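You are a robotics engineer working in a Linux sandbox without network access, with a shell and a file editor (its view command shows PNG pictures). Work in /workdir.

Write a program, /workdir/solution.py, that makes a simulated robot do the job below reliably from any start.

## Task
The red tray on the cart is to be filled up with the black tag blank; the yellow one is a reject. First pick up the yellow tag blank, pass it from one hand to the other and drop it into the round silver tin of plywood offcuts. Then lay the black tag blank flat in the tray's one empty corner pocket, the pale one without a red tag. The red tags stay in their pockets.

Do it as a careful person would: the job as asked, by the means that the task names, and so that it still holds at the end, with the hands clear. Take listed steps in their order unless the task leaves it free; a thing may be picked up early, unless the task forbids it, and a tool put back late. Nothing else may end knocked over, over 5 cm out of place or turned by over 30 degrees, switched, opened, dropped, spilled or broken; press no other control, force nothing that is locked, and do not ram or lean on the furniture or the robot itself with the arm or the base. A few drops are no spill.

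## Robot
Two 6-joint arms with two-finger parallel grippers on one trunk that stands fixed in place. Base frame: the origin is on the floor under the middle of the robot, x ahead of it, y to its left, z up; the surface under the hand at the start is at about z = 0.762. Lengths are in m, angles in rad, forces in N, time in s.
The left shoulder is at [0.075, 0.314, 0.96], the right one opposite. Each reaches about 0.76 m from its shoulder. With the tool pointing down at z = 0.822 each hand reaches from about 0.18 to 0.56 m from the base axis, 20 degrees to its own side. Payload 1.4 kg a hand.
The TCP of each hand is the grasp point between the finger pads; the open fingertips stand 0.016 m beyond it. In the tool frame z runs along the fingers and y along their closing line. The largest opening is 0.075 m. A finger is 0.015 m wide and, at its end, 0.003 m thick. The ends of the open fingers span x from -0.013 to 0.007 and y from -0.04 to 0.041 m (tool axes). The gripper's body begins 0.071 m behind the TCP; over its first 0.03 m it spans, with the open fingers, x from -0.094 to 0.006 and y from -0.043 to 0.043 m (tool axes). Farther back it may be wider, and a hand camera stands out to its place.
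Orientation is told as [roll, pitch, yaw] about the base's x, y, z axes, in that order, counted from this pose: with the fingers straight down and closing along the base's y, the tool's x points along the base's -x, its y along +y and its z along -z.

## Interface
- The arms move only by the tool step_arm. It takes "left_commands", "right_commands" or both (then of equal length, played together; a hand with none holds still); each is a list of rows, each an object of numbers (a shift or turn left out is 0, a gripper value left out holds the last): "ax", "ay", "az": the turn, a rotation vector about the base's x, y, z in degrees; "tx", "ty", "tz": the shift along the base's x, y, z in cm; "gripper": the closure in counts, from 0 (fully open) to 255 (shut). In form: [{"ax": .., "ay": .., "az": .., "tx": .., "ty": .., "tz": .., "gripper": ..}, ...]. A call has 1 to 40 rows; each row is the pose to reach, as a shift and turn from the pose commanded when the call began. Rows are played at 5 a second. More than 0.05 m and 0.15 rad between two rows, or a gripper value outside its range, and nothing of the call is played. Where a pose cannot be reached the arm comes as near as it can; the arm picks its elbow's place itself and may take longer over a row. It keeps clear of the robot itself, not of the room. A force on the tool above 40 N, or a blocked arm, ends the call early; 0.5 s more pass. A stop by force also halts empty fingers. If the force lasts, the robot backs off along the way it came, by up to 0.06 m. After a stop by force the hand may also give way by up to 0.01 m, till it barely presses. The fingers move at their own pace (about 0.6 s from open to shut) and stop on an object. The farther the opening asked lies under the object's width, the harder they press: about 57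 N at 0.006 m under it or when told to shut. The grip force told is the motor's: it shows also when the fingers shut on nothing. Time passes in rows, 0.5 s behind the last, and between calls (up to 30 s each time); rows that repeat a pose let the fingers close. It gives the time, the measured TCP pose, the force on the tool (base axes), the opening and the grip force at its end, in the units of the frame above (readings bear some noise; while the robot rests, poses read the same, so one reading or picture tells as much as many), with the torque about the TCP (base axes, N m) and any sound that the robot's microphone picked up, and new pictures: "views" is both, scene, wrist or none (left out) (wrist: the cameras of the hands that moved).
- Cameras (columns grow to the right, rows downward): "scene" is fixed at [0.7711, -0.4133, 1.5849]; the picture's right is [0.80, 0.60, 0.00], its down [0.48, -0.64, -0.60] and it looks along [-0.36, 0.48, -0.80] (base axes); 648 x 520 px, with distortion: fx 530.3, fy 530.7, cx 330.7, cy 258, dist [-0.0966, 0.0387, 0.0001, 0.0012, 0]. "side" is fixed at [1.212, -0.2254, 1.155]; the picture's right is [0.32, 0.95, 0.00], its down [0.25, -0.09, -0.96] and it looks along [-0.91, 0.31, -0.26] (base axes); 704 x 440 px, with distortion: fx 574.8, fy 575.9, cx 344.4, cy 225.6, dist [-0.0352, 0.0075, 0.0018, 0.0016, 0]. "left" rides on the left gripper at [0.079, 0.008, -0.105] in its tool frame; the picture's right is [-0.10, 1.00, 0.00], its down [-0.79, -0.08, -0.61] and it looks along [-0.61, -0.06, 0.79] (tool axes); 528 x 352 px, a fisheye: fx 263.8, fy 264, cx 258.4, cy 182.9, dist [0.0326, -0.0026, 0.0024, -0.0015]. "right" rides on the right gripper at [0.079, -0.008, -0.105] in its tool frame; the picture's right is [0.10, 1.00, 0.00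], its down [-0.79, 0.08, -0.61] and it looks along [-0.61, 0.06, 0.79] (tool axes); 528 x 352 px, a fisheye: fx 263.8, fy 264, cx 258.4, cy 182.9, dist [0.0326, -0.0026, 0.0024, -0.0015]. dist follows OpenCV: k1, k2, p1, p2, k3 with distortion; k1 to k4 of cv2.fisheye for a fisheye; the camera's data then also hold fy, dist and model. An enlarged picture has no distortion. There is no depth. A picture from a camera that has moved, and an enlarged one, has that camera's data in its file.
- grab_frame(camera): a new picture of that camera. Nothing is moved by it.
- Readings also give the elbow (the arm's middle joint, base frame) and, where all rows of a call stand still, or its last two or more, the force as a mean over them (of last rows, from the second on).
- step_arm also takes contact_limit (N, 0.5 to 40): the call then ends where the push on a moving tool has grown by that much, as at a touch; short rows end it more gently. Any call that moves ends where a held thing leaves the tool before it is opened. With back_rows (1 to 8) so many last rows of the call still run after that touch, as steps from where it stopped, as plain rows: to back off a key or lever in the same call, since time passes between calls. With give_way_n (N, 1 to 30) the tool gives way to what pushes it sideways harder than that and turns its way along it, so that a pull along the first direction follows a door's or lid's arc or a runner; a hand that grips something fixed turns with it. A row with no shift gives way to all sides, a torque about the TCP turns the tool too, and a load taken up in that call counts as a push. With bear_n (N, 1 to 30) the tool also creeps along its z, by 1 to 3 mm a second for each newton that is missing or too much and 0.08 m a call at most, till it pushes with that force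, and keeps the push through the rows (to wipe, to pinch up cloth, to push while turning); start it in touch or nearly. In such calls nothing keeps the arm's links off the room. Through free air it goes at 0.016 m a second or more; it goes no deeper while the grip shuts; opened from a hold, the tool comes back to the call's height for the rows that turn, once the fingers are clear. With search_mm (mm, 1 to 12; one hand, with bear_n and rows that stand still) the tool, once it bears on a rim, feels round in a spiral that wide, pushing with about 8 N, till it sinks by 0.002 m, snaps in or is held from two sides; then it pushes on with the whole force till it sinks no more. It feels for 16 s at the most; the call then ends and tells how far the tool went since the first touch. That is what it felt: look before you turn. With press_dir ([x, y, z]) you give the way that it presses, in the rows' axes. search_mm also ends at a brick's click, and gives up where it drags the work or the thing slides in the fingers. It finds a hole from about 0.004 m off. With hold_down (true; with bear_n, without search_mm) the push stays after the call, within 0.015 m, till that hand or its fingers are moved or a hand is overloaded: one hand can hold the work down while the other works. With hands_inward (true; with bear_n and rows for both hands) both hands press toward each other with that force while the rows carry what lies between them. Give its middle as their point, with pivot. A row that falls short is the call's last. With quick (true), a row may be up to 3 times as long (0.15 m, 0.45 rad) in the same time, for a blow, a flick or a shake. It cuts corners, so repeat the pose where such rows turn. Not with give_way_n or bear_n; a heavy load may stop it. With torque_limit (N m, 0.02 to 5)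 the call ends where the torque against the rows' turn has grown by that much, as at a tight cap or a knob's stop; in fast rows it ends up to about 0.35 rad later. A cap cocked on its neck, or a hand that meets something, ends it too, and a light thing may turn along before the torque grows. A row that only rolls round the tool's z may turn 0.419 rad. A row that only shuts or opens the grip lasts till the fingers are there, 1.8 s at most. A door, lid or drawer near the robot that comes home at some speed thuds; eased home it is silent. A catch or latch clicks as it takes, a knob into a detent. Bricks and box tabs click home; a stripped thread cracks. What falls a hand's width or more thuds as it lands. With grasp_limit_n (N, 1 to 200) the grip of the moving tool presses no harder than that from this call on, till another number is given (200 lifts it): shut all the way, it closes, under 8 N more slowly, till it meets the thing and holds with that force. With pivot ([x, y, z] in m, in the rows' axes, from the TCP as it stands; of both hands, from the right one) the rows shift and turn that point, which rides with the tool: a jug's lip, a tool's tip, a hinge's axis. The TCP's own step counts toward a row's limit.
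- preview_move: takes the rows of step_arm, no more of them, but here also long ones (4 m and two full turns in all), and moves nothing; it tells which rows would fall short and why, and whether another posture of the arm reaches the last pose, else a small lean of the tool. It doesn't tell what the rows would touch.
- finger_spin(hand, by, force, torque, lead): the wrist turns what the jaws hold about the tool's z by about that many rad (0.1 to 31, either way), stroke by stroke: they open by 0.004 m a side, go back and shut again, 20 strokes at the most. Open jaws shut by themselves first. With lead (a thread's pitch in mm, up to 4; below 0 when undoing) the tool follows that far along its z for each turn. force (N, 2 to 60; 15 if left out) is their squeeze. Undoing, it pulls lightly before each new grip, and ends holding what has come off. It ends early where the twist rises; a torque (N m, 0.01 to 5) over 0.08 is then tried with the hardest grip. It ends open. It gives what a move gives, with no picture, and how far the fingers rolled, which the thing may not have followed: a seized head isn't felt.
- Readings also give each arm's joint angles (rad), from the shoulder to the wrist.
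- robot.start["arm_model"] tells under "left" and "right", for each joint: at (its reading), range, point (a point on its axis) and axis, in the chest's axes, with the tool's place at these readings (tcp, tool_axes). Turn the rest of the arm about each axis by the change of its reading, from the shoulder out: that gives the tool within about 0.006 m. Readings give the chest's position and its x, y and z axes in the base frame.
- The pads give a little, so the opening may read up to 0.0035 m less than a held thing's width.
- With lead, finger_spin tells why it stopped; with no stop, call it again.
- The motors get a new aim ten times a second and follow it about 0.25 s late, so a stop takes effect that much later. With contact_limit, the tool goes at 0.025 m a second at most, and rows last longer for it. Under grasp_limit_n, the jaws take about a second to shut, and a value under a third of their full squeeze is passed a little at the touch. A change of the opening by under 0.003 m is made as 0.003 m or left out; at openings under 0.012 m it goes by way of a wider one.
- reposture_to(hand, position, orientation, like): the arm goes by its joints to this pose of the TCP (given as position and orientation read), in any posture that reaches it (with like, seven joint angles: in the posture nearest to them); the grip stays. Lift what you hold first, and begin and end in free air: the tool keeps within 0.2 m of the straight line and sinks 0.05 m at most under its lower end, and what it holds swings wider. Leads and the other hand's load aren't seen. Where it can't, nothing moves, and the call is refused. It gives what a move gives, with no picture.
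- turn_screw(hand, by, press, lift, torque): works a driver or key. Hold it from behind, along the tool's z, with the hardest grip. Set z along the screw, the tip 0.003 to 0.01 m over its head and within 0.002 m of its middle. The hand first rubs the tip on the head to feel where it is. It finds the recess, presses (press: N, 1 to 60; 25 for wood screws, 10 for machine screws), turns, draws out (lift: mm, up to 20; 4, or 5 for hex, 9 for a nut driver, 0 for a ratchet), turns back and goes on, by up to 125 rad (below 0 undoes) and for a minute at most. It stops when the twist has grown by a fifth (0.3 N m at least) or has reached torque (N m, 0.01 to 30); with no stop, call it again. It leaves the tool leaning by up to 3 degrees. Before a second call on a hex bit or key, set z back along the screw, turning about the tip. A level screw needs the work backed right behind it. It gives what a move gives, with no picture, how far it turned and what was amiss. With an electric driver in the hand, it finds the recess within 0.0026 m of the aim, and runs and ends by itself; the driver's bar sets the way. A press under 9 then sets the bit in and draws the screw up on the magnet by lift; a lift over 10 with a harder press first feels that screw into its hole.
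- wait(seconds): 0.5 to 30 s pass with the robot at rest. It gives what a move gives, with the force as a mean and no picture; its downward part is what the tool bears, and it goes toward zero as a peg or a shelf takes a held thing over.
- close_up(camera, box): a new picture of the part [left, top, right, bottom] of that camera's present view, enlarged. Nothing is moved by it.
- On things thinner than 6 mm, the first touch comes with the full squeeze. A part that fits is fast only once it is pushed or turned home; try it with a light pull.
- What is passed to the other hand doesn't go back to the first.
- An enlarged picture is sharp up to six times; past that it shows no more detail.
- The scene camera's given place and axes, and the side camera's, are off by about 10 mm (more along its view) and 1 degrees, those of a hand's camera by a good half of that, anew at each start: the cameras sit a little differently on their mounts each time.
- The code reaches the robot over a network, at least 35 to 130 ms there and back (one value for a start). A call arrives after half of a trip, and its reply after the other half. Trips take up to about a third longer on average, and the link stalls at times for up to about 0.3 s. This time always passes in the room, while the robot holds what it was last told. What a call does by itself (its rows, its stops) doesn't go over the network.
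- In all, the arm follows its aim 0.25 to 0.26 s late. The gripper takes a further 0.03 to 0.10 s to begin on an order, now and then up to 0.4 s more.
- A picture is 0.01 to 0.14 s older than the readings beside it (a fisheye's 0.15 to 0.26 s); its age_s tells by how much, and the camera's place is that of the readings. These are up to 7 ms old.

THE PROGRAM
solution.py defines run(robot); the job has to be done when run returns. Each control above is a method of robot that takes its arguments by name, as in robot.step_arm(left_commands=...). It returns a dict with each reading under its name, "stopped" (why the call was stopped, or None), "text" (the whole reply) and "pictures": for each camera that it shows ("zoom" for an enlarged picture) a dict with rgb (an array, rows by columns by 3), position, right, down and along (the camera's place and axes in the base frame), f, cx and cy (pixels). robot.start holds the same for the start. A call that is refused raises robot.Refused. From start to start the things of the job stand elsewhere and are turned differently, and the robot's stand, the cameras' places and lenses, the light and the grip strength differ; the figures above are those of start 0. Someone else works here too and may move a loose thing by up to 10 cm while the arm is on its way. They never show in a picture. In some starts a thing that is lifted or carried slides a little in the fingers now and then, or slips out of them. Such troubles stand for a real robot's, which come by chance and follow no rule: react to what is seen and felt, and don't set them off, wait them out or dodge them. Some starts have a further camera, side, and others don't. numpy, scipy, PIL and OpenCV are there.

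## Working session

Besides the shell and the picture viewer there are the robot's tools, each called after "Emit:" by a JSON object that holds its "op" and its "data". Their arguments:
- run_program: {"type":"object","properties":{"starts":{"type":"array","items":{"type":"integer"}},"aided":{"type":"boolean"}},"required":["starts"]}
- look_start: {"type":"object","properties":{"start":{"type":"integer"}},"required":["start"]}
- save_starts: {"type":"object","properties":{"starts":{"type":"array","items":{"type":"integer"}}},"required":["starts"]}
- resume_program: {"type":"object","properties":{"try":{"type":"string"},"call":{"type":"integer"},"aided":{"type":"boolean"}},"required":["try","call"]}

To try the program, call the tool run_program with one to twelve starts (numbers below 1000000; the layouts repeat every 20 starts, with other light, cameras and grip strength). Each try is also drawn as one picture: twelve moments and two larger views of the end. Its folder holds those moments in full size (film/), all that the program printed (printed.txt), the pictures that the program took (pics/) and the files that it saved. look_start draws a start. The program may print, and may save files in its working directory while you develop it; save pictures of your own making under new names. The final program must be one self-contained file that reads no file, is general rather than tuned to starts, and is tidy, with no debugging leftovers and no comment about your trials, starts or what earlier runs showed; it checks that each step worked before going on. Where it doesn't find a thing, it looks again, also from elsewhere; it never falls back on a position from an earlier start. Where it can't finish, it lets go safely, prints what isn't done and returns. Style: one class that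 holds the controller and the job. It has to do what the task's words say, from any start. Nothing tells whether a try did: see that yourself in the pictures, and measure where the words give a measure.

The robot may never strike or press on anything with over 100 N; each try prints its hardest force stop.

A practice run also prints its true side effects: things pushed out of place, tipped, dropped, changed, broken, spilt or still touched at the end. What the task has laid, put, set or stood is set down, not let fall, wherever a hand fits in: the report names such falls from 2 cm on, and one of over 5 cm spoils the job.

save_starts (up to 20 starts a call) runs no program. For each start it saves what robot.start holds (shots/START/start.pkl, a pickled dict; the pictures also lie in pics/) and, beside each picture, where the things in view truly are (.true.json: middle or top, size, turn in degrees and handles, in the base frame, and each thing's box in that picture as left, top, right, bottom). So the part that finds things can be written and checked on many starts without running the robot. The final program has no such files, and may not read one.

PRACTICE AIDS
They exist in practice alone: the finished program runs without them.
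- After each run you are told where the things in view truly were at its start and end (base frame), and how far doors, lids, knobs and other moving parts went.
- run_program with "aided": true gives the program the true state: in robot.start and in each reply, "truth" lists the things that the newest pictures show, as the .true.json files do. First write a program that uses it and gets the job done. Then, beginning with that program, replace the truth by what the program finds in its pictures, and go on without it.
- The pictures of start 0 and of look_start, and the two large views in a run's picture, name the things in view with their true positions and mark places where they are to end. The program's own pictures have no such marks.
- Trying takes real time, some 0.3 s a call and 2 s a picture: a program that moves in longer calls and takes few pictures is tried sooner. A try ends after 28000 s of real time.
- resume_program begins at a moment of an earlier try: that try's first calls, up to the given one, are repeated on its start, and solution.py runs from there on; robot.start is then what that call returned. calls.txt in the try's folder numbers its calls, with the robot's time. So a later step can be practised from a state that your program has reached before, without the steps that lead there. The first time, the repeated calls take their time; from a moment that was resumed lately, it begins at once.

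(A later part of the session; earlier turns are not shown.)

```bash
cd /workdir/dev; cat p1_geom.py
```

```text
"""Yellow tag blank: hand to hand and into the tin. Black tag blank: into the tray's empty pocket.

The arms' readings are off by millimetres and degrees, so the fixed cameras only show where to go.
All fine work is steered by the hand cameras: what such a camera sees is kept in the base frame as
that hand reads it, and is measured again as the hand comes nearer.
"""
import contextlib
import itertools

import cv2
import numpy as np
from scipy.ndimage import map_coordinates
from scipy.spatial.transform import Rotation

def DBG(*a, **k): pass
HANDS = ("left", "right")
SIDE = {"left": 1, "right": -1}
JOINTS = [0, 1, 3, 4, 5, 6]             # the entries of a joint reading that move
X, Y, Z = np.eye(3)
DOWN = np.diag([-1.0, 1.0, -1.0])       # tool axes at zero roll, pitch and yaw

# Sizes in metres. The frame of a tag or of the tray lies in its top face, with x along its length.
TOP = 0.762
TAG_L, TAG_W, TAG_T = 0.074, 0.046, 0.003
TRAY_L, TRAY_W, TRAY_T = 0.345, 0.257, 0.007
POCKET_L, POCKET_W = 0.077, 0.049
POCKETS = [(x, y) for x in (-0.124, -0.0413, 0.0413, 0.124) for y in (-0.0935, -0.0385, 0.0385, 0.0935)]
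CORNERS = [(x, y) for x in (-0.124, 0.124) for y in (-0.0935, 0.0935)]
BEVEL = 0.0002                          # the bare rim round a tag's coloured face
TIN_R, TIN_H = 0.06, 0.07
OPENING = 0.075
TIP_Z, TIP_FRONT, TIP_BACK = 0.016, 0.006, -0.004    # the flat end of a finger, in the tool frame
TIP_PLAY = 0.002                        # a fingertip touches a surface when it looks this high over it
CARRY = 0.013                           # how high a tag is lifted at first, and the black one carried
LEANS = np.radians([0, 5, -5, 10, -10, 15, -15, 20, -20, 25, -25, 30])


# ---------------------------------------------------------------- geometry

def rot(vector):
    angle = np.linalg.norm(vector)
    if angle < 1e-12:
        return np.eye(3)
    x, y, z = np.asarray(vector) / angle
    k = np.array([[0, -z, y], [z, 0, -x], [-y, x, 0]])
    return np.eye(3) + np.sin(angle) * k + (1 - np.cos(angle)) * k @ k


def rotvec(matrix):
    return Rotation.from_matrix(matrix).as_rotvec()


def frame(origin=(0, 0, 0), axes=None):
    pose = np.eye(4)
    pose[:3, 3] = origin
    if axes is not None:
        pose[:3, :3] = axes
    return pose


def lying(x, y, z, yaw=0.0):
    return frame((x, y, z), rot(Z * yaw))


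def inv(pose):
    return frame(-pose[:3, :3].T @ pose[:3, 3], pose[:3, :3].T)


def apply(pose, points):
    return np.asarray(points) @ pose[:3, :3].T + pose[:3, 3]


def unit(vector):
    return vector / np.linalg.norm(vector)


def heading(pose):
    return np.arctan2(pose[1, 0], pose[0, 0])


def gap(start, end):
    """The shift and the turn, in base axes, that lead from one pose to another."""
    return end[:3, 3] - start[:3, 3], rotvec(end[:3, :3] @ start[:3, :3].T)


def moved(pose, shift=(0, 0, 0), turn=(0, 0, 0)):
    return frame(pose[:3, 3] + shift, rot(turn) @ pose[:3, :3])


def upright(pose):
    """The least turn that makes a pose level."""
    return rot(np.cross(pose[:3, 2], Z))


def outline(length, width, centre=(0, 0), z=0.0):
    corners = np.array([[-1, -1], [1, -1], [1, 1], [-1, 1]]) * [length / 2, width / 2] + centre
    return np.c_[corners, np.full(4, z)]


def edge_points(polygons, step=0.003):
    """Points along level polygons, and the normals that point to the right of each side."""
    points, normals = [], []
    for corners in polygons:
        for a, b in zip(corners, np.roll(corners, -1, axis=0)):
            length, along = np.linalg.norm(b - a), unit(b - a)
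            spots = np.linspace(0.002, length - 0.002, max(2, int(length / step)))
            points.append(a + spots[:, None] * along)
            normals.append(np.tile(np.cross(along, Z), (len(spots), 1)))
    return np.vstack(points), np.vstack(normals)


TAG_EDGES = edge_points([outline(TAG_L - 2 * BEVEL, TAG_W - 2 * BEVEL)], 0.001)
TRAY_EDGES = edge_points([outline(TRAY_L, TRAY_W)]
                         + [outline(POCKET_L, POCKET_W, centre)[::-1] for centre in POCKETS])
SPOKES = np.array([rot(Z * angle) @ X for angle in np.radians(np.arange(0, 360, 3))])
RIM_EDGES = (TIN_R * SPOKES, SPOKES)


# ---------------------------------------------------------------- pictures
# A view is a picture's dict with "pose" (camera to base) and "free" (pixels not hidden by the hand).

def camera_pose(picture):
    u, _, v = np.linalg.svd(np.c_[picture["right"], picture["down"], picture["along"]])
    return frame(picture["position"], u @ v)


def project(view, points):
    """The pixels of points given in the base frame; far outside for points behind the camera."""
    local = apply(inv(view["pose"]), points)
    depth = np.maximum(local[..., 2], 1e-4)
    x, y = local[..., 0] / depth, local[..., 1] / depth
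    if "dist" in view:
        k, r = view["dist"], np.hypot(x, y) + 1e-9
        if view["model"] == "fisheye":
            t = np.arctan(r)
            scale = t * (1 + k[0] * t**2 + k[1] * t**4 + k[2] * t**6 + k[3] * t**8) / r
        else:
            r2 = np.minimum(r, 1.0) ** 2
            scale = 1 + k[0] * r2 + k[1] * r2**2
        x, y = x * scale, y * scale
    pixels = np.stack([x * view["f"] + view["cx"], y * view.get("fy", view["f"]) + view["cy"]], -1)
    return np.where(local[..., 2:] > 0.01, pixels, -1e4)


def sample(image, pixels, outside=0.0):
    return map_coordinates(image, [pixels[..., 1], pixels[..., 0]], order=1, cval=outside)


def plan_view(view, plane, half, step):
    """The picture laid onto a plane: colours, which cells are seen, and each cell's place."""
    xs, ys = (np.arange(-h, h + step / 2, step) for h in np.broadcast_to(half, 2))
    grid = np.stack(np.meshgrid(xs, ys, [0.0]), -1)[:, :, 0]
    pixels = project(view, apply(plane, grid)).astype(np.float32)
    colours = cv2.remap(cv2.GaussianBlur(view["rgb"], (0, 0), 0.7), pixels, None, cv2.INTER_LINEAR)
    seen = cv2.remap(view["free"], pixels, None, cv2.INTER_NEAREST) > 0.5
    return colours.astype(np.float32), seen, grid


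def redness(rgb):
    return rgb[..., 0].astype(np.float32) - rgb[..., 1]


def yellowness(rgb):
    return np.minimum(rgb[..., 0], rgb[..., 1]).astype(np.float32) - rgb[..., 2]


def shades(rgb):
    """Red and green on a scale that makes edges in the shade as strong as those in the light."""
    return 70 * np.log(rgb[..., :2].astype(np.float32) + 30)


def is_yellow(rgb):
    top = rgb[..., :2].max(-1).astype(np.float32)
    return (yellowness(rgb) > 0.1 * top + 8) & (np.abs(redness(rgb)) < 0.75 * yellowness(rgb))


def is_red(rgb):
    excess = rgb[..., 0].astype(np.float32) - 1.1 * rgb[..., 1:].max(-1)
    return np.clip((excess - 12) / 30, 0, 1) * (yellowness(rgb) < 0.4 * redness(rgb))


def stencil(shapes, yaw, step):
    """An image of turned rectangles, given as (corners, value), with its origin in the middle."""
    turned = [(corners @ rot(Z * yaw).T / step, value) for corners, value in shapes]
    half = np.ceil(np.max([np.abs(corners[:, :2]).max(0) for corners, _ in turned], 0)).astype(int)
    image = np.zeros((2 * half[1] + 1, 2 * half[0] + 1), np.float32)
    for corners, value in turned:
        cv2.fillConvexPoly(image, np.round((corners[:, :2] + half) * 16).astype(np.int32), value, shift=4)
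    return image


def correlate(image, kernel):
    return cv2.filter2D(image.astype(np.float32), -1, kernel, borderType=cv2.BORDER_CONSTANT)


def best_place(score, yaws, plane, grid):
    """The pose on a plane where score(yaw), an image over the grid, is highest, and that score."""
    best = (-np.inf, None)
    for yaw in yaws:
        scores = score(yaw)
        cell = np.unravel_index(scores.argmax(), scores.shape)
        if scores[cell] > best[0]:
            best = (float(scores[cell]), plane @ lying(*grid[cell], yaw))
    return best[1], best[0]


def spot_tag(view, colour, plane, half):
    """The rough pose of the tag of that colour on a plane, or None."""
    step = 0.002
    rgb, seen, grid = plan_view(view, plane, half, step)
    if colour == "yellow":
        inside = outside = is_yellow(rgb).astype(np.float32)
    else:
        level = rgb.max(-1)
        around = cv2.medianBlur(level.clip(0, 255).astype(np.uint8), 75) + 1.0
        inside = outside = np.clip((0.9 - level / around) / 0.25, 0, 1) * (1 - is_red(rgb))

    def score(yaw):
        body = stencil([(outline(TAG_L - 0.004, TAG_W - 0.004), 1)], yaw, step)
        ring = stencil([(outline(TAG_L + 0.028, TAG_W + 0.028), 1),
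                        (outline(TAG_L + 0.008, TAG_W + 0.008), 0)], yaw, step)
        return (correlate(seen * (0.5 * inside + 0.5 * (2 * inside - 1).clip(max=0)), body) * 2 / body.sum()
                - correlate(seen * outside, ring) * 1.5 / ring.sum())

    pose, value = best_place(score, np.radians(np.arange(0, 180, 4)), plane, grid)
    return pose if value > 0.4 else None


def spot_held(view, guess):
    """Rough poses of the yellow tag in the air: the guess, tilted in several ways, laid over the yellow patch."""
    def middle_and_length(mask):
        pixels = np.argwhere(mask)[:, ::-1]
        return pixels.mean(0), np.sqrt(np.linalg.eigvalsh(np.cov(pixels.T))[1])

    mask = cv2.morphologyEx((is_yellow(view["rgb"]) * view["free"]).astype(np.uint8), cv2.MORPH_OPEN, np.ones((5, 5)))
    count, labels, stats, _ = cv2.connectedComponentsWithStats(mask)
    if count < 2:
        return []
    middle, length = middle_and_length(labels == 1 + stats[1:, cv2.CC_STAT_AREA].argmax())
    poses, eye = [], view["pose"][:3, 3]
    for tilt in [(0, 0, 0), *(0.14 * np.eye(3)), *(-0.14 * np.eye(3))]:
        pose = guess @ frame(axes=rot(tilt))
        corners = project(view, apply(pose, outline(TAG_L, TAG_W))).round().astype(np.int32)
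        drawn = cv2.fillConvexPoly(np.zeros_like(mask), corners, 1)
        if drawn.sum() > 50:
            now, span = middle_and_length(drawn)
            swing = rot(np.cross(sight_line(view, now), sight_line(view, middle)))
            poses += [frame(eye + swing @ (pose[:3, 3] - eye) * scale, pose[:3, :3])
                      for scale in (1, np.clip(span / length, 0.88, 1.12))]
    return poses


def spot_tray(view, plane, half, yaws, empty=None):
    """The rough pose of the tray on a plane, or None."""
    step = 0.003
    rgb, seen, grid = plan_view(view, plane, half, step)
    red = is_red(rgb)
    shapes = [(outline(TRAY_L + 0.06, TRAY_W + 0.06), -1), (outline(TRAY_L, TRAY_W), 1)]
    if empty is not None:
        shapes.append((outline(POCKET_L, POCKET_W, empty), -1))
    evidence = seen * (red - 0.25)
    pose, value = best_place(lambda yaw: correlate(evidence, stencil(shapes, yaw, step)), yaws, plane, grid)
    return pose if value * step**2 > 0.1 * TRAY_L * TRAY_W else None


def paleness(view, tray, centre):
    """How much of a pocket shows a pale floor."""
    rgb, seen, _ = plan_view(view, tray @ frame((*centre, 0)), (0.028, 0.015), 0.002)
    return float(np.mean(seen * (1 - is_red(rgb)) * np.clip(rgb.min(-1) / 160, 0, 1)))


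def ring_support(view, plane, half, step):
    """For each cell of a plane, how well the picture's edges follow the tin's circle round it."""
    rgb, seen, grid = plan_view(view, plane, half, step)
    seen = cv2.erode(seen.astype(np.uint8), np.ones((5, 5), np.uint8))
    grey = np.log(rgb.mean(-1) + 20)
    gx, gy = (cv2.Sobel(grey, cv2.CV_32F, *order) / 8 for order in ((1, 0), (0, 1)))
    size = np.hypot(gx, gy) + 1e-6
    weight = seen * np.minimum(size / 0.04, 1) / size**2
    u, v = np.meshgrid(*[np.arange(-0.07, 0.0701, step)] * 2)
    ring, angle = np.exp(-0.5 * ((np.hypot(u, v) - TIN_R) / 0.002) ** 2), np.arctan2(v, u)
    support = (correlate(weight * (gx**2 - gy**2), ring * np.cos(2 * angle))
               + correlate(weight * 2 * gx * gy, ring * np.sin(2 * angle)))
    return support / ring.sum(), rgb, grid


def spot_tin(view, centre, half):
    """The rough pose of the tin's rim, or None: a ring over a ring, with plywood colours seen through it."""
    step, half, rim_plane = 0.002, np.add(half, TIN_R), frame(centre)
    rim, rgb, grid = ring_support(view, rim_plane, half, step)
    foot = cv2.dilate(ring_support(view, moved(rim_plane, -Z * TIN_H), half, step)[0], np.ones((7, 7)))
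    wood = (rgb[..., 0] - rgb[..., 2] > 0.2 * rgb[..., 0] + 4) & (yellowness(rgb) > 0.6 * redness(rgb))
    share = cv2.blur(wood.astype(np.float32), (45, 45))
    score = rim * (0.6 + 0.8 * np.clip(foot, 0, 0.5)) * (0.6 + 0.4 * np.minimum(share / 0.04, 1))
    cell = np.unravel_index(score.argmax(), score.shape)
    return frame(grid[cell] + centre) if score[cell] > 0.36 else None


def white_gains(rgb):
    """The factors that make the picture's grey things grey."""
    pixels = rgb.reshape(-1, 3).astype(np.float32)
    top = pixels.max(1)
    grey = pixels[(top > 70) & (top < 245) & (pixels.min(1) > 0.6 * top)]
    if len(grey) < 500:
        return np.ones(3)
    return 1 / np.median(grey / grey.mean(1, keepdims=True), 0)


def find_edges(view, image, pose, edges, reach, least, kind):
    """The image's edges within reach of a model's edge points.

    kind tells which is meant: the steepest "fall" outwards or, in an image of several layers, the
    steepest "change" or the "first" clear one.
    """
    points, normals = edges
    pixels = project(view, apply(pose, points))
    along = project(view, apply(pose, points + 1e-4 * np.cross(normals, Z))) - pixels
    outward = project(view, apply(pose, points + 1e-4 * normals)) - pixels
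    across = np.c_[along[:, 1], -along[:, 0]] / (np.linalg.norm(along, axis=1, keepdims=True) + 1e-12)
    scale = (across * outward).sum(1) * 1e4
    across, scale = across * np.sign(scale)[:, None], np.abs(scale)
    shown = sample(view["free"], pixels) > 0.99
    if not shown.any():
        return shown, shown, pixels, across, scale
    span = np.clip(reach * scale, 2, 90)[:, None]
    steps = np.arange(-int(span[shown].max()) - 2.0, int(span[shown].max()) + 3)
    lines = pixels[:, None] + steps[:, None] * across[:, None]
    profiles = np.array([sample(layer, lines, np.nan) for layer in cv2.split(image)])
    falls, steps = np.nan_to_num(profiles[..., :-2] - profiles[..., 2:]), steps[1:-1]
    fall = falls[0] if kind == "fall" else np.linalg.norm(falls, axis=0)
    if kind == "first":
        merit = np.minimum(fall, 12) * (1 - 0.2 * steps / span)
    else:
        merit = fall * (1 - 0.6 * (steps / span) ** 2)
    merit = (merit * (np.abs(steps) <= span))[:, 1:-1] * (fall[:, 1:-1] >= np.maximum(fall[:, :-2], fall[:, 2:]))
    rows, peak = np.arange(len(points)), merit.argmax(1) + 1
    a, b, c = (fall[rows, peak + k] for k in (-1, 0, 1))
    offset = steps[peak] + np.clip(0.5 * (a - c) / np.minimum(a - 2 * b + c, -1e-6), -1, 1)
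    found = pixels + offset[:, None] * across
    good = shown & (merit.max(1) > least) & (sample(view["free"], found) > 0.99)
    return shown, good, found, across, scale


def fit_edges(view, image, pose, edges, reaches, slack, least=6.0, kind="fall"):
    """Moves a model until its edges lie on those of the image.

    slack tells how far the given pose may be off: along and about its own three axes. Returns the
    new pose, and which edge points are in sight and which of them lie on an edge.
    """
    image = cv2.GaussianBlur(image, (0, 0), 0.8)
    start, change, stiffness = pose, np.zeros(6), 1 / np.square(slack)

    def posed(twist):
        return start @ frame(twist[:3], rot(twist[3:]))

    for reach in reaches:
        shown, good, found, across, scale = find_edges(view, image, posed(change), edges, reach, least, kind)
        if good.sum() < 20:
            return pose, shown, good & False

        def misses(twist):
            pixels = project(view, apply(posed(twist), edges[0][good]))
            return ((pixels - found[good]) * across[good]).sum(1)

        width = max(1.0, 0.5 * reach * np.median(scale[good]))
        miss = misses(change)
        slope = np.array([(misses(change + nudge) - miss) / 1e-5 for nudge in np.eye(6) * 1e-5]).T
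        for _ in range(4):
            weight = 0.1 / (1 + (miss / width) ** 2) ** 2
            step = np.linalg.solve(slope.T @ (slope * weight[:, None]) + np.diag(stiffness),
                                   -slope.T @ (weight * miss) - stiffness * change)
            change, miss = change + step, miss + slope @ step
    good[good] = np.abs(miss) < np.maximum(1.0, 0.0004 * scale[good])
    return posed(change), shown, good


def fit_tag(view, colour, *guesses, fixed=False):
    """The exact pose of a tag that is near one of the guesses, or None. A fixed guess is only checked."""
    image, kind = (yellowness(view["rgb"]), "fall") if colour == "yellow" else (shades(view["rgb"]), "first")
    slack, reaches = np.array((0.02, 0.02, 0.02, 0.1, 0.1, 0.2)), (0.008, 0.004, 0.002, 0.001, 0.001)
    if fixed:
        slack, reaches = slack * 1e-5, reaches[-1:]
    fits = [fit_edges(view, image, guess, TAG_EDGES, reaches, slack, 3.0, kind) for guess in guesses]
    if not fits:
        return None
    pose, shown, good = max(fits, key=lambda fit: fit[2].sum())
    sides = [TAG_EDGES[1] @ normal > 0.5 for normal in (X, Y, -X, -Y)]
    fair = good.sum() > 0.65 * shown.sum() and all(good[side].sum() > (15 if fixed else 8) for side in sides)
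    DBG("  tag", colour, "fixed" * fixed, shown.sum(), [int(good[side].sum()) for side in sides], fair, [int(f[2].sum()) for f in fits] if len(fits) > 1 else "", view=view, tag=pose)
    return pose if fair else None


def fit_tray(view, guess, span=0.007):
    """The exact pose of the tray, or None. Its ribs are alike, so shifts of the guess up to span are tried."""
    image, slack, reaches = redness(view["rgb"]), (0.02, 0.02, 0.02, 0.1, 0.1, 0.1), (0.004, 0.003, 0.002, 0.001, 0.001)
    best = fit_edges(view, image, guess, TRAY_EDGES, reaches, slack)
    for way, most in ((Y, span), (X, span), (Y, 0.007)):
        shifts = [sign * size for size in np.arange(0.007, most + 0.001, 0.007) for sign in (1, -1)]
        fits = [fit_edges(view, image, best[0] @ frame(way * shift), TRAY_EDGES, reaches, slack) for shift in shifts]
        best = max([best] + fits, key=lambda fit: fit[2].sum())
    pose, shown, good = best
    ways = [np.abs(TRAY_EDGES[1] @ normal) > 0.5 for normal in (X, Y)]
    fair = all(good[way].sum() > max(25, 0.4 * shown[way].sum()) for way in ways)
    DBG("  tray", [(int(good[way].sum()), int(shown[way].sum())) for way in ways], fair, view=view, tray=pose)
    return pose if fair else None


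def fit_tin(view, *guesses):
    """The exact pose of the tin's rim, or None. Each guess is tried nearer, farther and shifted, too."""
    image, eye = shades(view["rgb"]), view["pose"][:3, 3]
    slack, reaches = (0.02, 0.02, 0.02, 0.1, 0.1, 0.001), (0.01, 0.006, 0.004, 0.002, 0.001)
    starts = [frame(eye + (guess[:3, 3] - eye) * scale + shift, guess[:3, :3]) for guess in guesses
              for scale in (1, 0.94, 1.06) for shift in 0.007 * np.array([0 * X, X, Y, -X, -Y])]
    fits = [fit_edges(view, image, start, RIM_EDGES, reaches, slack, 4.0, "change") for start in starts]
    if not fits:
        return None
    pose, shown, good = max(fits, key=lambda fit: fit[2].sum())
    fair = good.sum() > max(50, 0.7 * shown.sum()) and pose[2, 2] > 0.96
    DBG("  tin", pose[:3, 3] * 1000, np.degrees(pose[:2, 2]), good.sum(), shown.sum(), fair, view=view, points=apply(pose, RIM_EDGES[0]))
    return pose if fair else None


def same_way(pose, like):
    """The pose, or its twin after half a turn, whichever points more like another one."""
    return pose if pose[:3, 0] @ like[:3, 0] >= 0 else pose @ lying(0, 0, 0, np.pi)


def finger_end(view, other, near):
    """The pixel of a fingertip's front corner: what is dark near there, but not in the other view."""
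    pixel = project(view, near)
    upward = unit(project(view, near + 0.001 * view["tool"][:3, 0]) - pixel)
    size = view["f"] / 0.14
    here, there = (cv2.GaussianBlur(v["rgb"][..., 0].astype(np.float32), (0, 0), 0.8) for v in (view, other))
    sideways, up = np.meshgrid(np.arange(-0.016 * size, 0.016 * size, 0.5),
                               np.arange(-0.022 * size, 0.016 * size, 0.5))
    pixels = pixel + up[..., None] * upward + sideways[..., None] * [upward[1], -upward[0]]
    dark = sample(here, pixels, 255) < 0.66 * sample(there, pixels)
    count, labels, stats, _ = cv2.connectedComponentsWithStats(dark.astype(np.uint8))
    if count < 2:
        return None
    finger = labels == 1 + stats[1:, cv2.CC_STAT_AREA].argmax()
    end = up[finger].max()
    middle = sideways[finger & (up > end - 0.0006 * size)].mean()
    return pixel + end * upward + middle * np.array([upward[1], -upward[0]])


def sight_line(view, pixel):
    """The direction, in the base frame, of a pixel of an enlarged picture."""
    return view["pose"][:3, :3] @ unit(np.r_[(pixel - (view["cx"], view["cy"])) / view["f"], 1])


def hand_parts(opening):
    """Convex parts that cover the fingers and the gripper's body, in the tool frame."""
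    inner = opening / 2
    tip = [(x, inner + y, TIP_Z) for x in (TIP_BACK, TIP_FRONT) for y in (0, 0.003)]
    knuckle = [(x, inner + y, -0.008) for x in (-0.026, 0.008) for y in (0, 0.009)]
    root = [(x, inner + y, -0.04) for x in (-0.065, 0.01) for y in (0, 0.026)]
    slide = [(x, inner + y, -0.06) for x in (-0.094, 0.01) for y in (0, 0.03)]
    body = [(x, y, z) for x in (-0.094, -0.02) for y in (-0.06, 0.06) for z in (-0.09, -0.044)]
    finger = [np.array(part) for part in (tip + knuckle, knuckle + root, root + slide)]
    return finger + [part * (1, -1, 1) for part in finger] + [np.array(body)]
```

```bash
cd /workdir/dev; cat p3_job.py
```

```text
def grasp_pose(tag, side, lean):
    """The tool pose that takes a lying tag by its long edges, with the fingertips on the surface under it.

    side (1 or -1) tells over which end the camera stands; a lean above zero lowers the camera.
    """
    axes = np.diag([side, -side, -1.0]) @ rot(-Y * lean)
    corner = np.array([np.interp(lean, (-0.05, 0.05), (TIP_BACK, TIP_FRONT)), 0, TIP_Z])
    return tag @ frame(Z * (TIP_PLAY - TAG_T) - axes @ corner, axes)


def pinch_pose(tag, side, away=0.0):
    """The tool pose that pinches the faces of a tag's front end; side (1 or -1) is the camera's side.

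    As away grows to 1, the hand draws back and tilts, so that its camera sees the tag's top face.
    """
    return (tag @ frame((TAG_L / 2 + TIP_Z - 0.02 + 0.08 * away, 0.003 * side, 0.04 * away - TAG_T / 2))
            @ frame(axes=rot(-Y * 0.6 * away) @ np.c_[Y * side, -Z * side, -X]))


def seating(pocket, tag):
    """How far a tag's corners stay inside the pocket's edges, and how high their top stands over the tray."""
    corners = apply(inv(pocket) @ tag, outline(TAG_L, TAG_W))
    return ((POCKET_L / 2, POCKET_W / 2) - np.abs(corners[:, :2])).min(), corners[:, 2]


class Trouble(Exception):
    """A step that did not work, and why."""


class TagJob:
    """The controller of both arms and the job."""

    def __init__(self, robot):
        self.robot = robot
        self.state = robot.start
        self.lenses = robot.start["pictures"]
        self.gains = {name: white_gains(picture["rgb"]) for name, picture in self.lenses.items()}
        self.aim = {hand: self.tool(hand) for hand in HANDS}
        self.mount = {hand: inv(self.tool(hand)) @ camera_pose(self.lenses[hand]) for hand in HANDS}
        self.mount_error = {hand: np.eye(4) for hand in HANDS}
        self.chain = {hand: self.read_chain(hand) for hand in HANDS}
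        self.tray = self.corner = self.tin = None

    # ------------------------------------------------------------ readings and kinematics

    def tool(self, hand):
        axes = Rotation.from_euler("xyz", self.state[hand + "_orientation"]).as_matrix() @ DOWN
        return frame(self.state[hand + "_position"], axes)

    def joints(self, hand):
        return np.array(self.state[hand + "_joint angles"])[JOINTS]

    def opening(self, hand):
        return self.state[hand + "_grip_width"]

    def read_chain(self, hand):
        model = self.robot.start["arm_model"][hand]
        chest = frame(self.state["chest position"], np.transpose(self.state["chest axes"]))
        chain = {key: np.array(model[key])[JOINTS] for key in ("at", "range", "point", "axis")}
        chain["point"] = apply(chest, chain["point"])
        chain["axis"] = np.array([unit(chest[:3, :3] @ axis) for axis in chain["axis"]])
        chain["tool"] = chest @ frame(model["tcp"], Rotation.from_matrix(np.transpose(model["tool_axes"])).as_matrix())
        return chain

    def forward(self, hand, joints):
        """The tool pose at these joint angles, and how each joint shifts and turns it."""
        chain, link, points, axes = self.chain[hand], np.eye(4), [], []
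        for point, axis, angle in zip(chain["point"], chain["axis"], joints - chain["at"]):
            points.append(apply(link, point))
            axes.append(link[:3, :3] @ axis)
            turn = rot(axis * angle)
            link = link @ frame(point - turn @ point, turn)
        pose = link @ chain["tool"]
        return pose, np.vstack([np.cross(axes, pose[:3, 3] - points).T, np.transpose(axes)])

    def inverse(self, hand, pose, seed=None):
        """Joint angles for a tool pose, and how far they stay from the limits (below 0: out of reach)."""
        chain = self.chain[hand]
        if seed is None:
            offset = pose[:3, 3] - chain["point"][0]
            seed = np.array([np.arctan2(offset[1], offset[0]) * chain["axis"][0][2], 0.7, 1.2, 1.0, 1.57, 0])
            seed[5] = rotvec(self.forward(hand, seed)[0][:3, :3].T @ pose[:3, :3])[2] * chain["axis"][5] @ chain["tool"][:3, 2]
        joints, weights = seed.copy(), np.repeat([1, 0.2], 3)
        for _ in range(30):
            reached, slopes = self.forward(hand, joints)
            miss, slopes = np.concatenate(gap(reached, pose)) * weights, slopes * weights[:, None]
            if np.linalg.norm(miss) < 2e-5:
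                room = np.minimum(joints - chain["range"][:, 0], chain["range"][:, 1] - joints)
                return joints, min(room.min(), 0.5 * (joints[2] - 0.15))
            step = np.linalg.solve(slopes.T @ slopes + 1e-5 * np.eye(6), slopes.T @ miss)
            joints += step * min(1, 0.4 / np.abs(step).max())
            joints[2] = max(joints[2], 0.05)
        return joints, -1.0

    def room(self, hand, *poses):
        return min(self.inverse(hand, pose)[1] for pose in poses)

    # ------------------------------------------------------------ motion

    def play(self, paths, grips=None, **options):
        """Sends lists of tool poses, one a row, for one or both hands. Tells whether all were played."""
        count = max(map(len, paths.values()))
        for first in range(0, count, 40):
            commands, ends = {}, {}
            for hand, path in paths.items():
                rows = commands[hand + "_commands"] = []
                for index in range(first, min(first + 40, count)):
                    ends[hand] = path[min(index, len(path) - 1)]
                    shift, turn = gap(self.aim[hand], ends[hand])
                    values = np.r_[shift * 100, np.degrees(turn)].tolist()
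                    rows.append(dict(zip(("tx", "ty", "tz", "ax", "ay", "az"), values)))
                    if grips and hand in grips:
                        rows[-1]["gripper"] = round(255 * (1 - grips[hand] / OPENING))
            self.state = self.robot.step_arm(**commands, **options)
            if self.state["stopped"]:
                DBG("STOPPED", self.state["stopped"], self.state["text"][:300])
                self.aim.update({hand: self.tool(hand) for hand in paths})
                return False
            self.aim.update(ends)
        return True

    def grip(self, hand, opening, rows=5):
        return self.play({hand: [self.aim[hand]] * rows}, {hand: opening})

    def straight(self, start, end, step=0.02):
        shift, turn = gap(start, end)
        count = int(max(np.linalg.norm(shift) / step, np.linalg.norm(turn) / 0.1)) + 1
        return [moved(start, shift * k, turn * k) for k in np.arange(1, count + 1) / count]

    def swing(self, hand, pose):
        """A path on which all joints turn evenly, easing in and out."""
        start, _ = self.inverse(hand, self.aim[hand], self.joints(hand))
        end, room = self.inverse(hand, pose)
        if room < 0:
            raise Trouble(f"a pose is out of the {hand} hand's reach")
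        coarse = [self.forward(hand, start + (end - start) * k)[0] for k in np.linspace(0, 1, 11)]
        steps = np.array([np.linalg.norm(gap(a, b), axis=1) for a, b in zip(coarse, coarse[1:])])
        count = int((10 * steps.max(0) / (0.028, 0.09)).max()) + 2
        eased = 0.5 - 0.5 * np.cos(np.pi * np.arange(1, count + 1) / count)
        return [self.forward(hand, start + (end - start) * k)[0] for k in eased]

    def travel(self, **poses):
        return self.play({hand: self.swing(hand, pose) for hand, pose in poses.items()})

    def nudge(self, hand, shift, turn=(0, 0, 0), step=0.02, **options):
        """Shifts and turns a hand's aim."""
        return self.play({hand: self.straight(self.aim[hand], moved(self.aim[hand], shift, turn), step)}, **options)

    def reach(self, hand, pose, within=0.003, tries=4, step=0.02):
        """Goes straight to a pose and pushes on till the readings, which trail the aim, are there."""
        for _ in range(tries):
            shift, turn = gap(self.tool(hand), pose)
            if max(np.linalg.norm(shift), 0.06 * np.linalg.norm(turn)) < within:
                break
            if not self.nudge(hand, shift, turn, step):
                return False
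        return True

    def advance(self, hand, pose, thing, within=0.003, tries=4):
        """Reaches a pose that was measured from a level thing. Returns where that should show now, or None.

        How much the thing seems to be tilted tells how the hand's readings are askew.
        """
        shift = pose[:3, 3] - self.tool(hand)[:3, 3]
        drift = upright(thing) @ shift - shift
        return moved(thing, drift) if self.reach(hand, moved(pose, drift), within, tries, 0.015) else None

    def rise(self, hand, height=0.89):
        """Lifts a hand straight up, as far towards this height as it reaches."""
        start = self.tool(hand)
        for share in (1.0, 0.7, 0.4):
            pose = moved(start, Z * share * (height - start[2, 3]))
            if height > start[2, 3] and self.inverse(hand, pose, self.joints(hand))[1] > 0:
                self.play({hand: self.straight(self.aim[hand], pose)})
                return

    def hover(self, hand, pose, height):
        """Travels to a pose above the given one, drawn back towards the shoulder as far as is needed."""
        inward = unit((self.chain[hand]["point"][0] - pose[:3, 3]) * (1, 1, 0))
        for back in np.arange(0, 0.13, 0.02):
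            above = moved(pose, Z * height + inward * back)
            if self.room(hand, above) > 0.05:
                break
        return self.travel(**{hand: above})

    def park(self, *hands):
        """Takes hands up and aside, out of the fixed cameras' way."""
        for hand in hands:
            self.rise(hand)
        for _ in range(2):
            if self.travel(**{hand: frame((0.3, 0.36 * SIDE[hand], 1.0), DOWN) for hand in hands}):
                break

    # ------------------------------------------------------------ cameras

    def view(self, camera, picture):
        """A picture with its colours balanced, its camera's pose put right and the own hand masked."""
        view = dict(picture, pose=camera_pose(picture), free=np.ones(picture["rgb"].shape[:2], np.float32),
                    rgb=(picture["rgb"] * self.gains[camera]).astype(np.float32))
        if camera in HANDS:
            view["tool"] = self.tool(camera)
            view["pose"] = view["tool"] @ self.mount_error[camera] @ self.mount[camera]
            for part in hand_parts(self.opening(camera)):
                self.hide(view, apply(view["tool"], part))
        return view

    @staticmethod
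    def hide(view, points):
        pixels = project(view, points)
        hull = cv2.convexHull(pixels[pixels[:, 0] > -1e4].clip(-5000, 5000).astype(np.int32))
        if hull is not None:
            cv2.fillConvexPoly(view["free"], hull, 0)
            cv2.polylines(view["free"], [hull], True, 0, 2 + int(view["f"] / 150))

    def look(self, camera):
        return self.view(camera, self.robot.grab_frame(camera=camera)["pictures"][camera])

    def look_at(self, hand, points):
        """An enlarged picture from a hand's camera that takes in these points."""
        lens = dict(self.lenses[hand], pose=self.tool(hand) @ self.mount_error[hand] @ self.mount[hand])
        height, width = lens["rgb"].shape[:2]
        pixels = project(lens, points)
        low = np.clip(pixels.min(0), (90, 10), (width - 150, height - 70))
        high = np.clip(pixels.max(0), low + 50, (width - 90, height - 10))
        box = np.r_[low, high].round().astype(int).tolist()
        return self.view(hand, self.robot.close_up(camera=hand, box=box)["pictures"]["zoom"])

    def calibrate(self, hand):
        """Finds where a hand's camera truly sits, from its fingertips when shut and when open."""
        window = apply(self.tool(hand), outline(0.03, 0.1, z=TIP_Z))
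        self.grip(hand, 0)
        shut = self.look_at(hand, window)
        self.grip(hand, OPENING)
        wide = self.look_at(hand, window)
        half = self.opening(hand) / 2 + 0.00165
        tips = np.array([(TIP_FRONT, y, TIP_Z) for y in (-half, 0, half)])
        pairs = ((wide, shut), (shut, wide), (wide, shut))
        pixels = [finger_end(*pair, apply(pair[0]["tool"], tip)) for pair, tip in zip(pairs, tips)]
        if any(pixel is None for pixel in pixels):
            return False
        lines = np.array([view["tool"][:3, :3].T @ sight_line(view, pixel) for (view, _), pixel in zip(pairs, pixels)])
        eye = (self.mount_error[hand] @ self.mount[hand])[:3, 3]
        system = np.vstack([np.c_[np.cross(line, np.eye(3)).T, np.cross(line, np.cross(lines[1], tip - tips[1]))]
                            for line, tip in zip(lines, tips)])
        wanted = np.concatenate([np.cross(line, tip - eye) for line, tip in zip(lines, tips)])
        answer = np.linalg.lstsq(system, wanted, rcond=None)[0]
        residue = np.abs(system @ answer - wanted).max()
        DBG("calib", hand, answer[:3] * 1000, np.degrees(answer[3]), residue * 1000, views=(shut, wide), pixels=pixels)
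        if residue > 0.0005 or np.linalg.norm(answer[:3]) > 0.02 or abs(answer[3]) > 0.04:
            return False
        turn = rot(lines[1] * answer[3])
        self.mount_error[hand] = frame(eye + answer[:3] - turn @ eye, turn) @ self.mount_error[hand]
        return True
```

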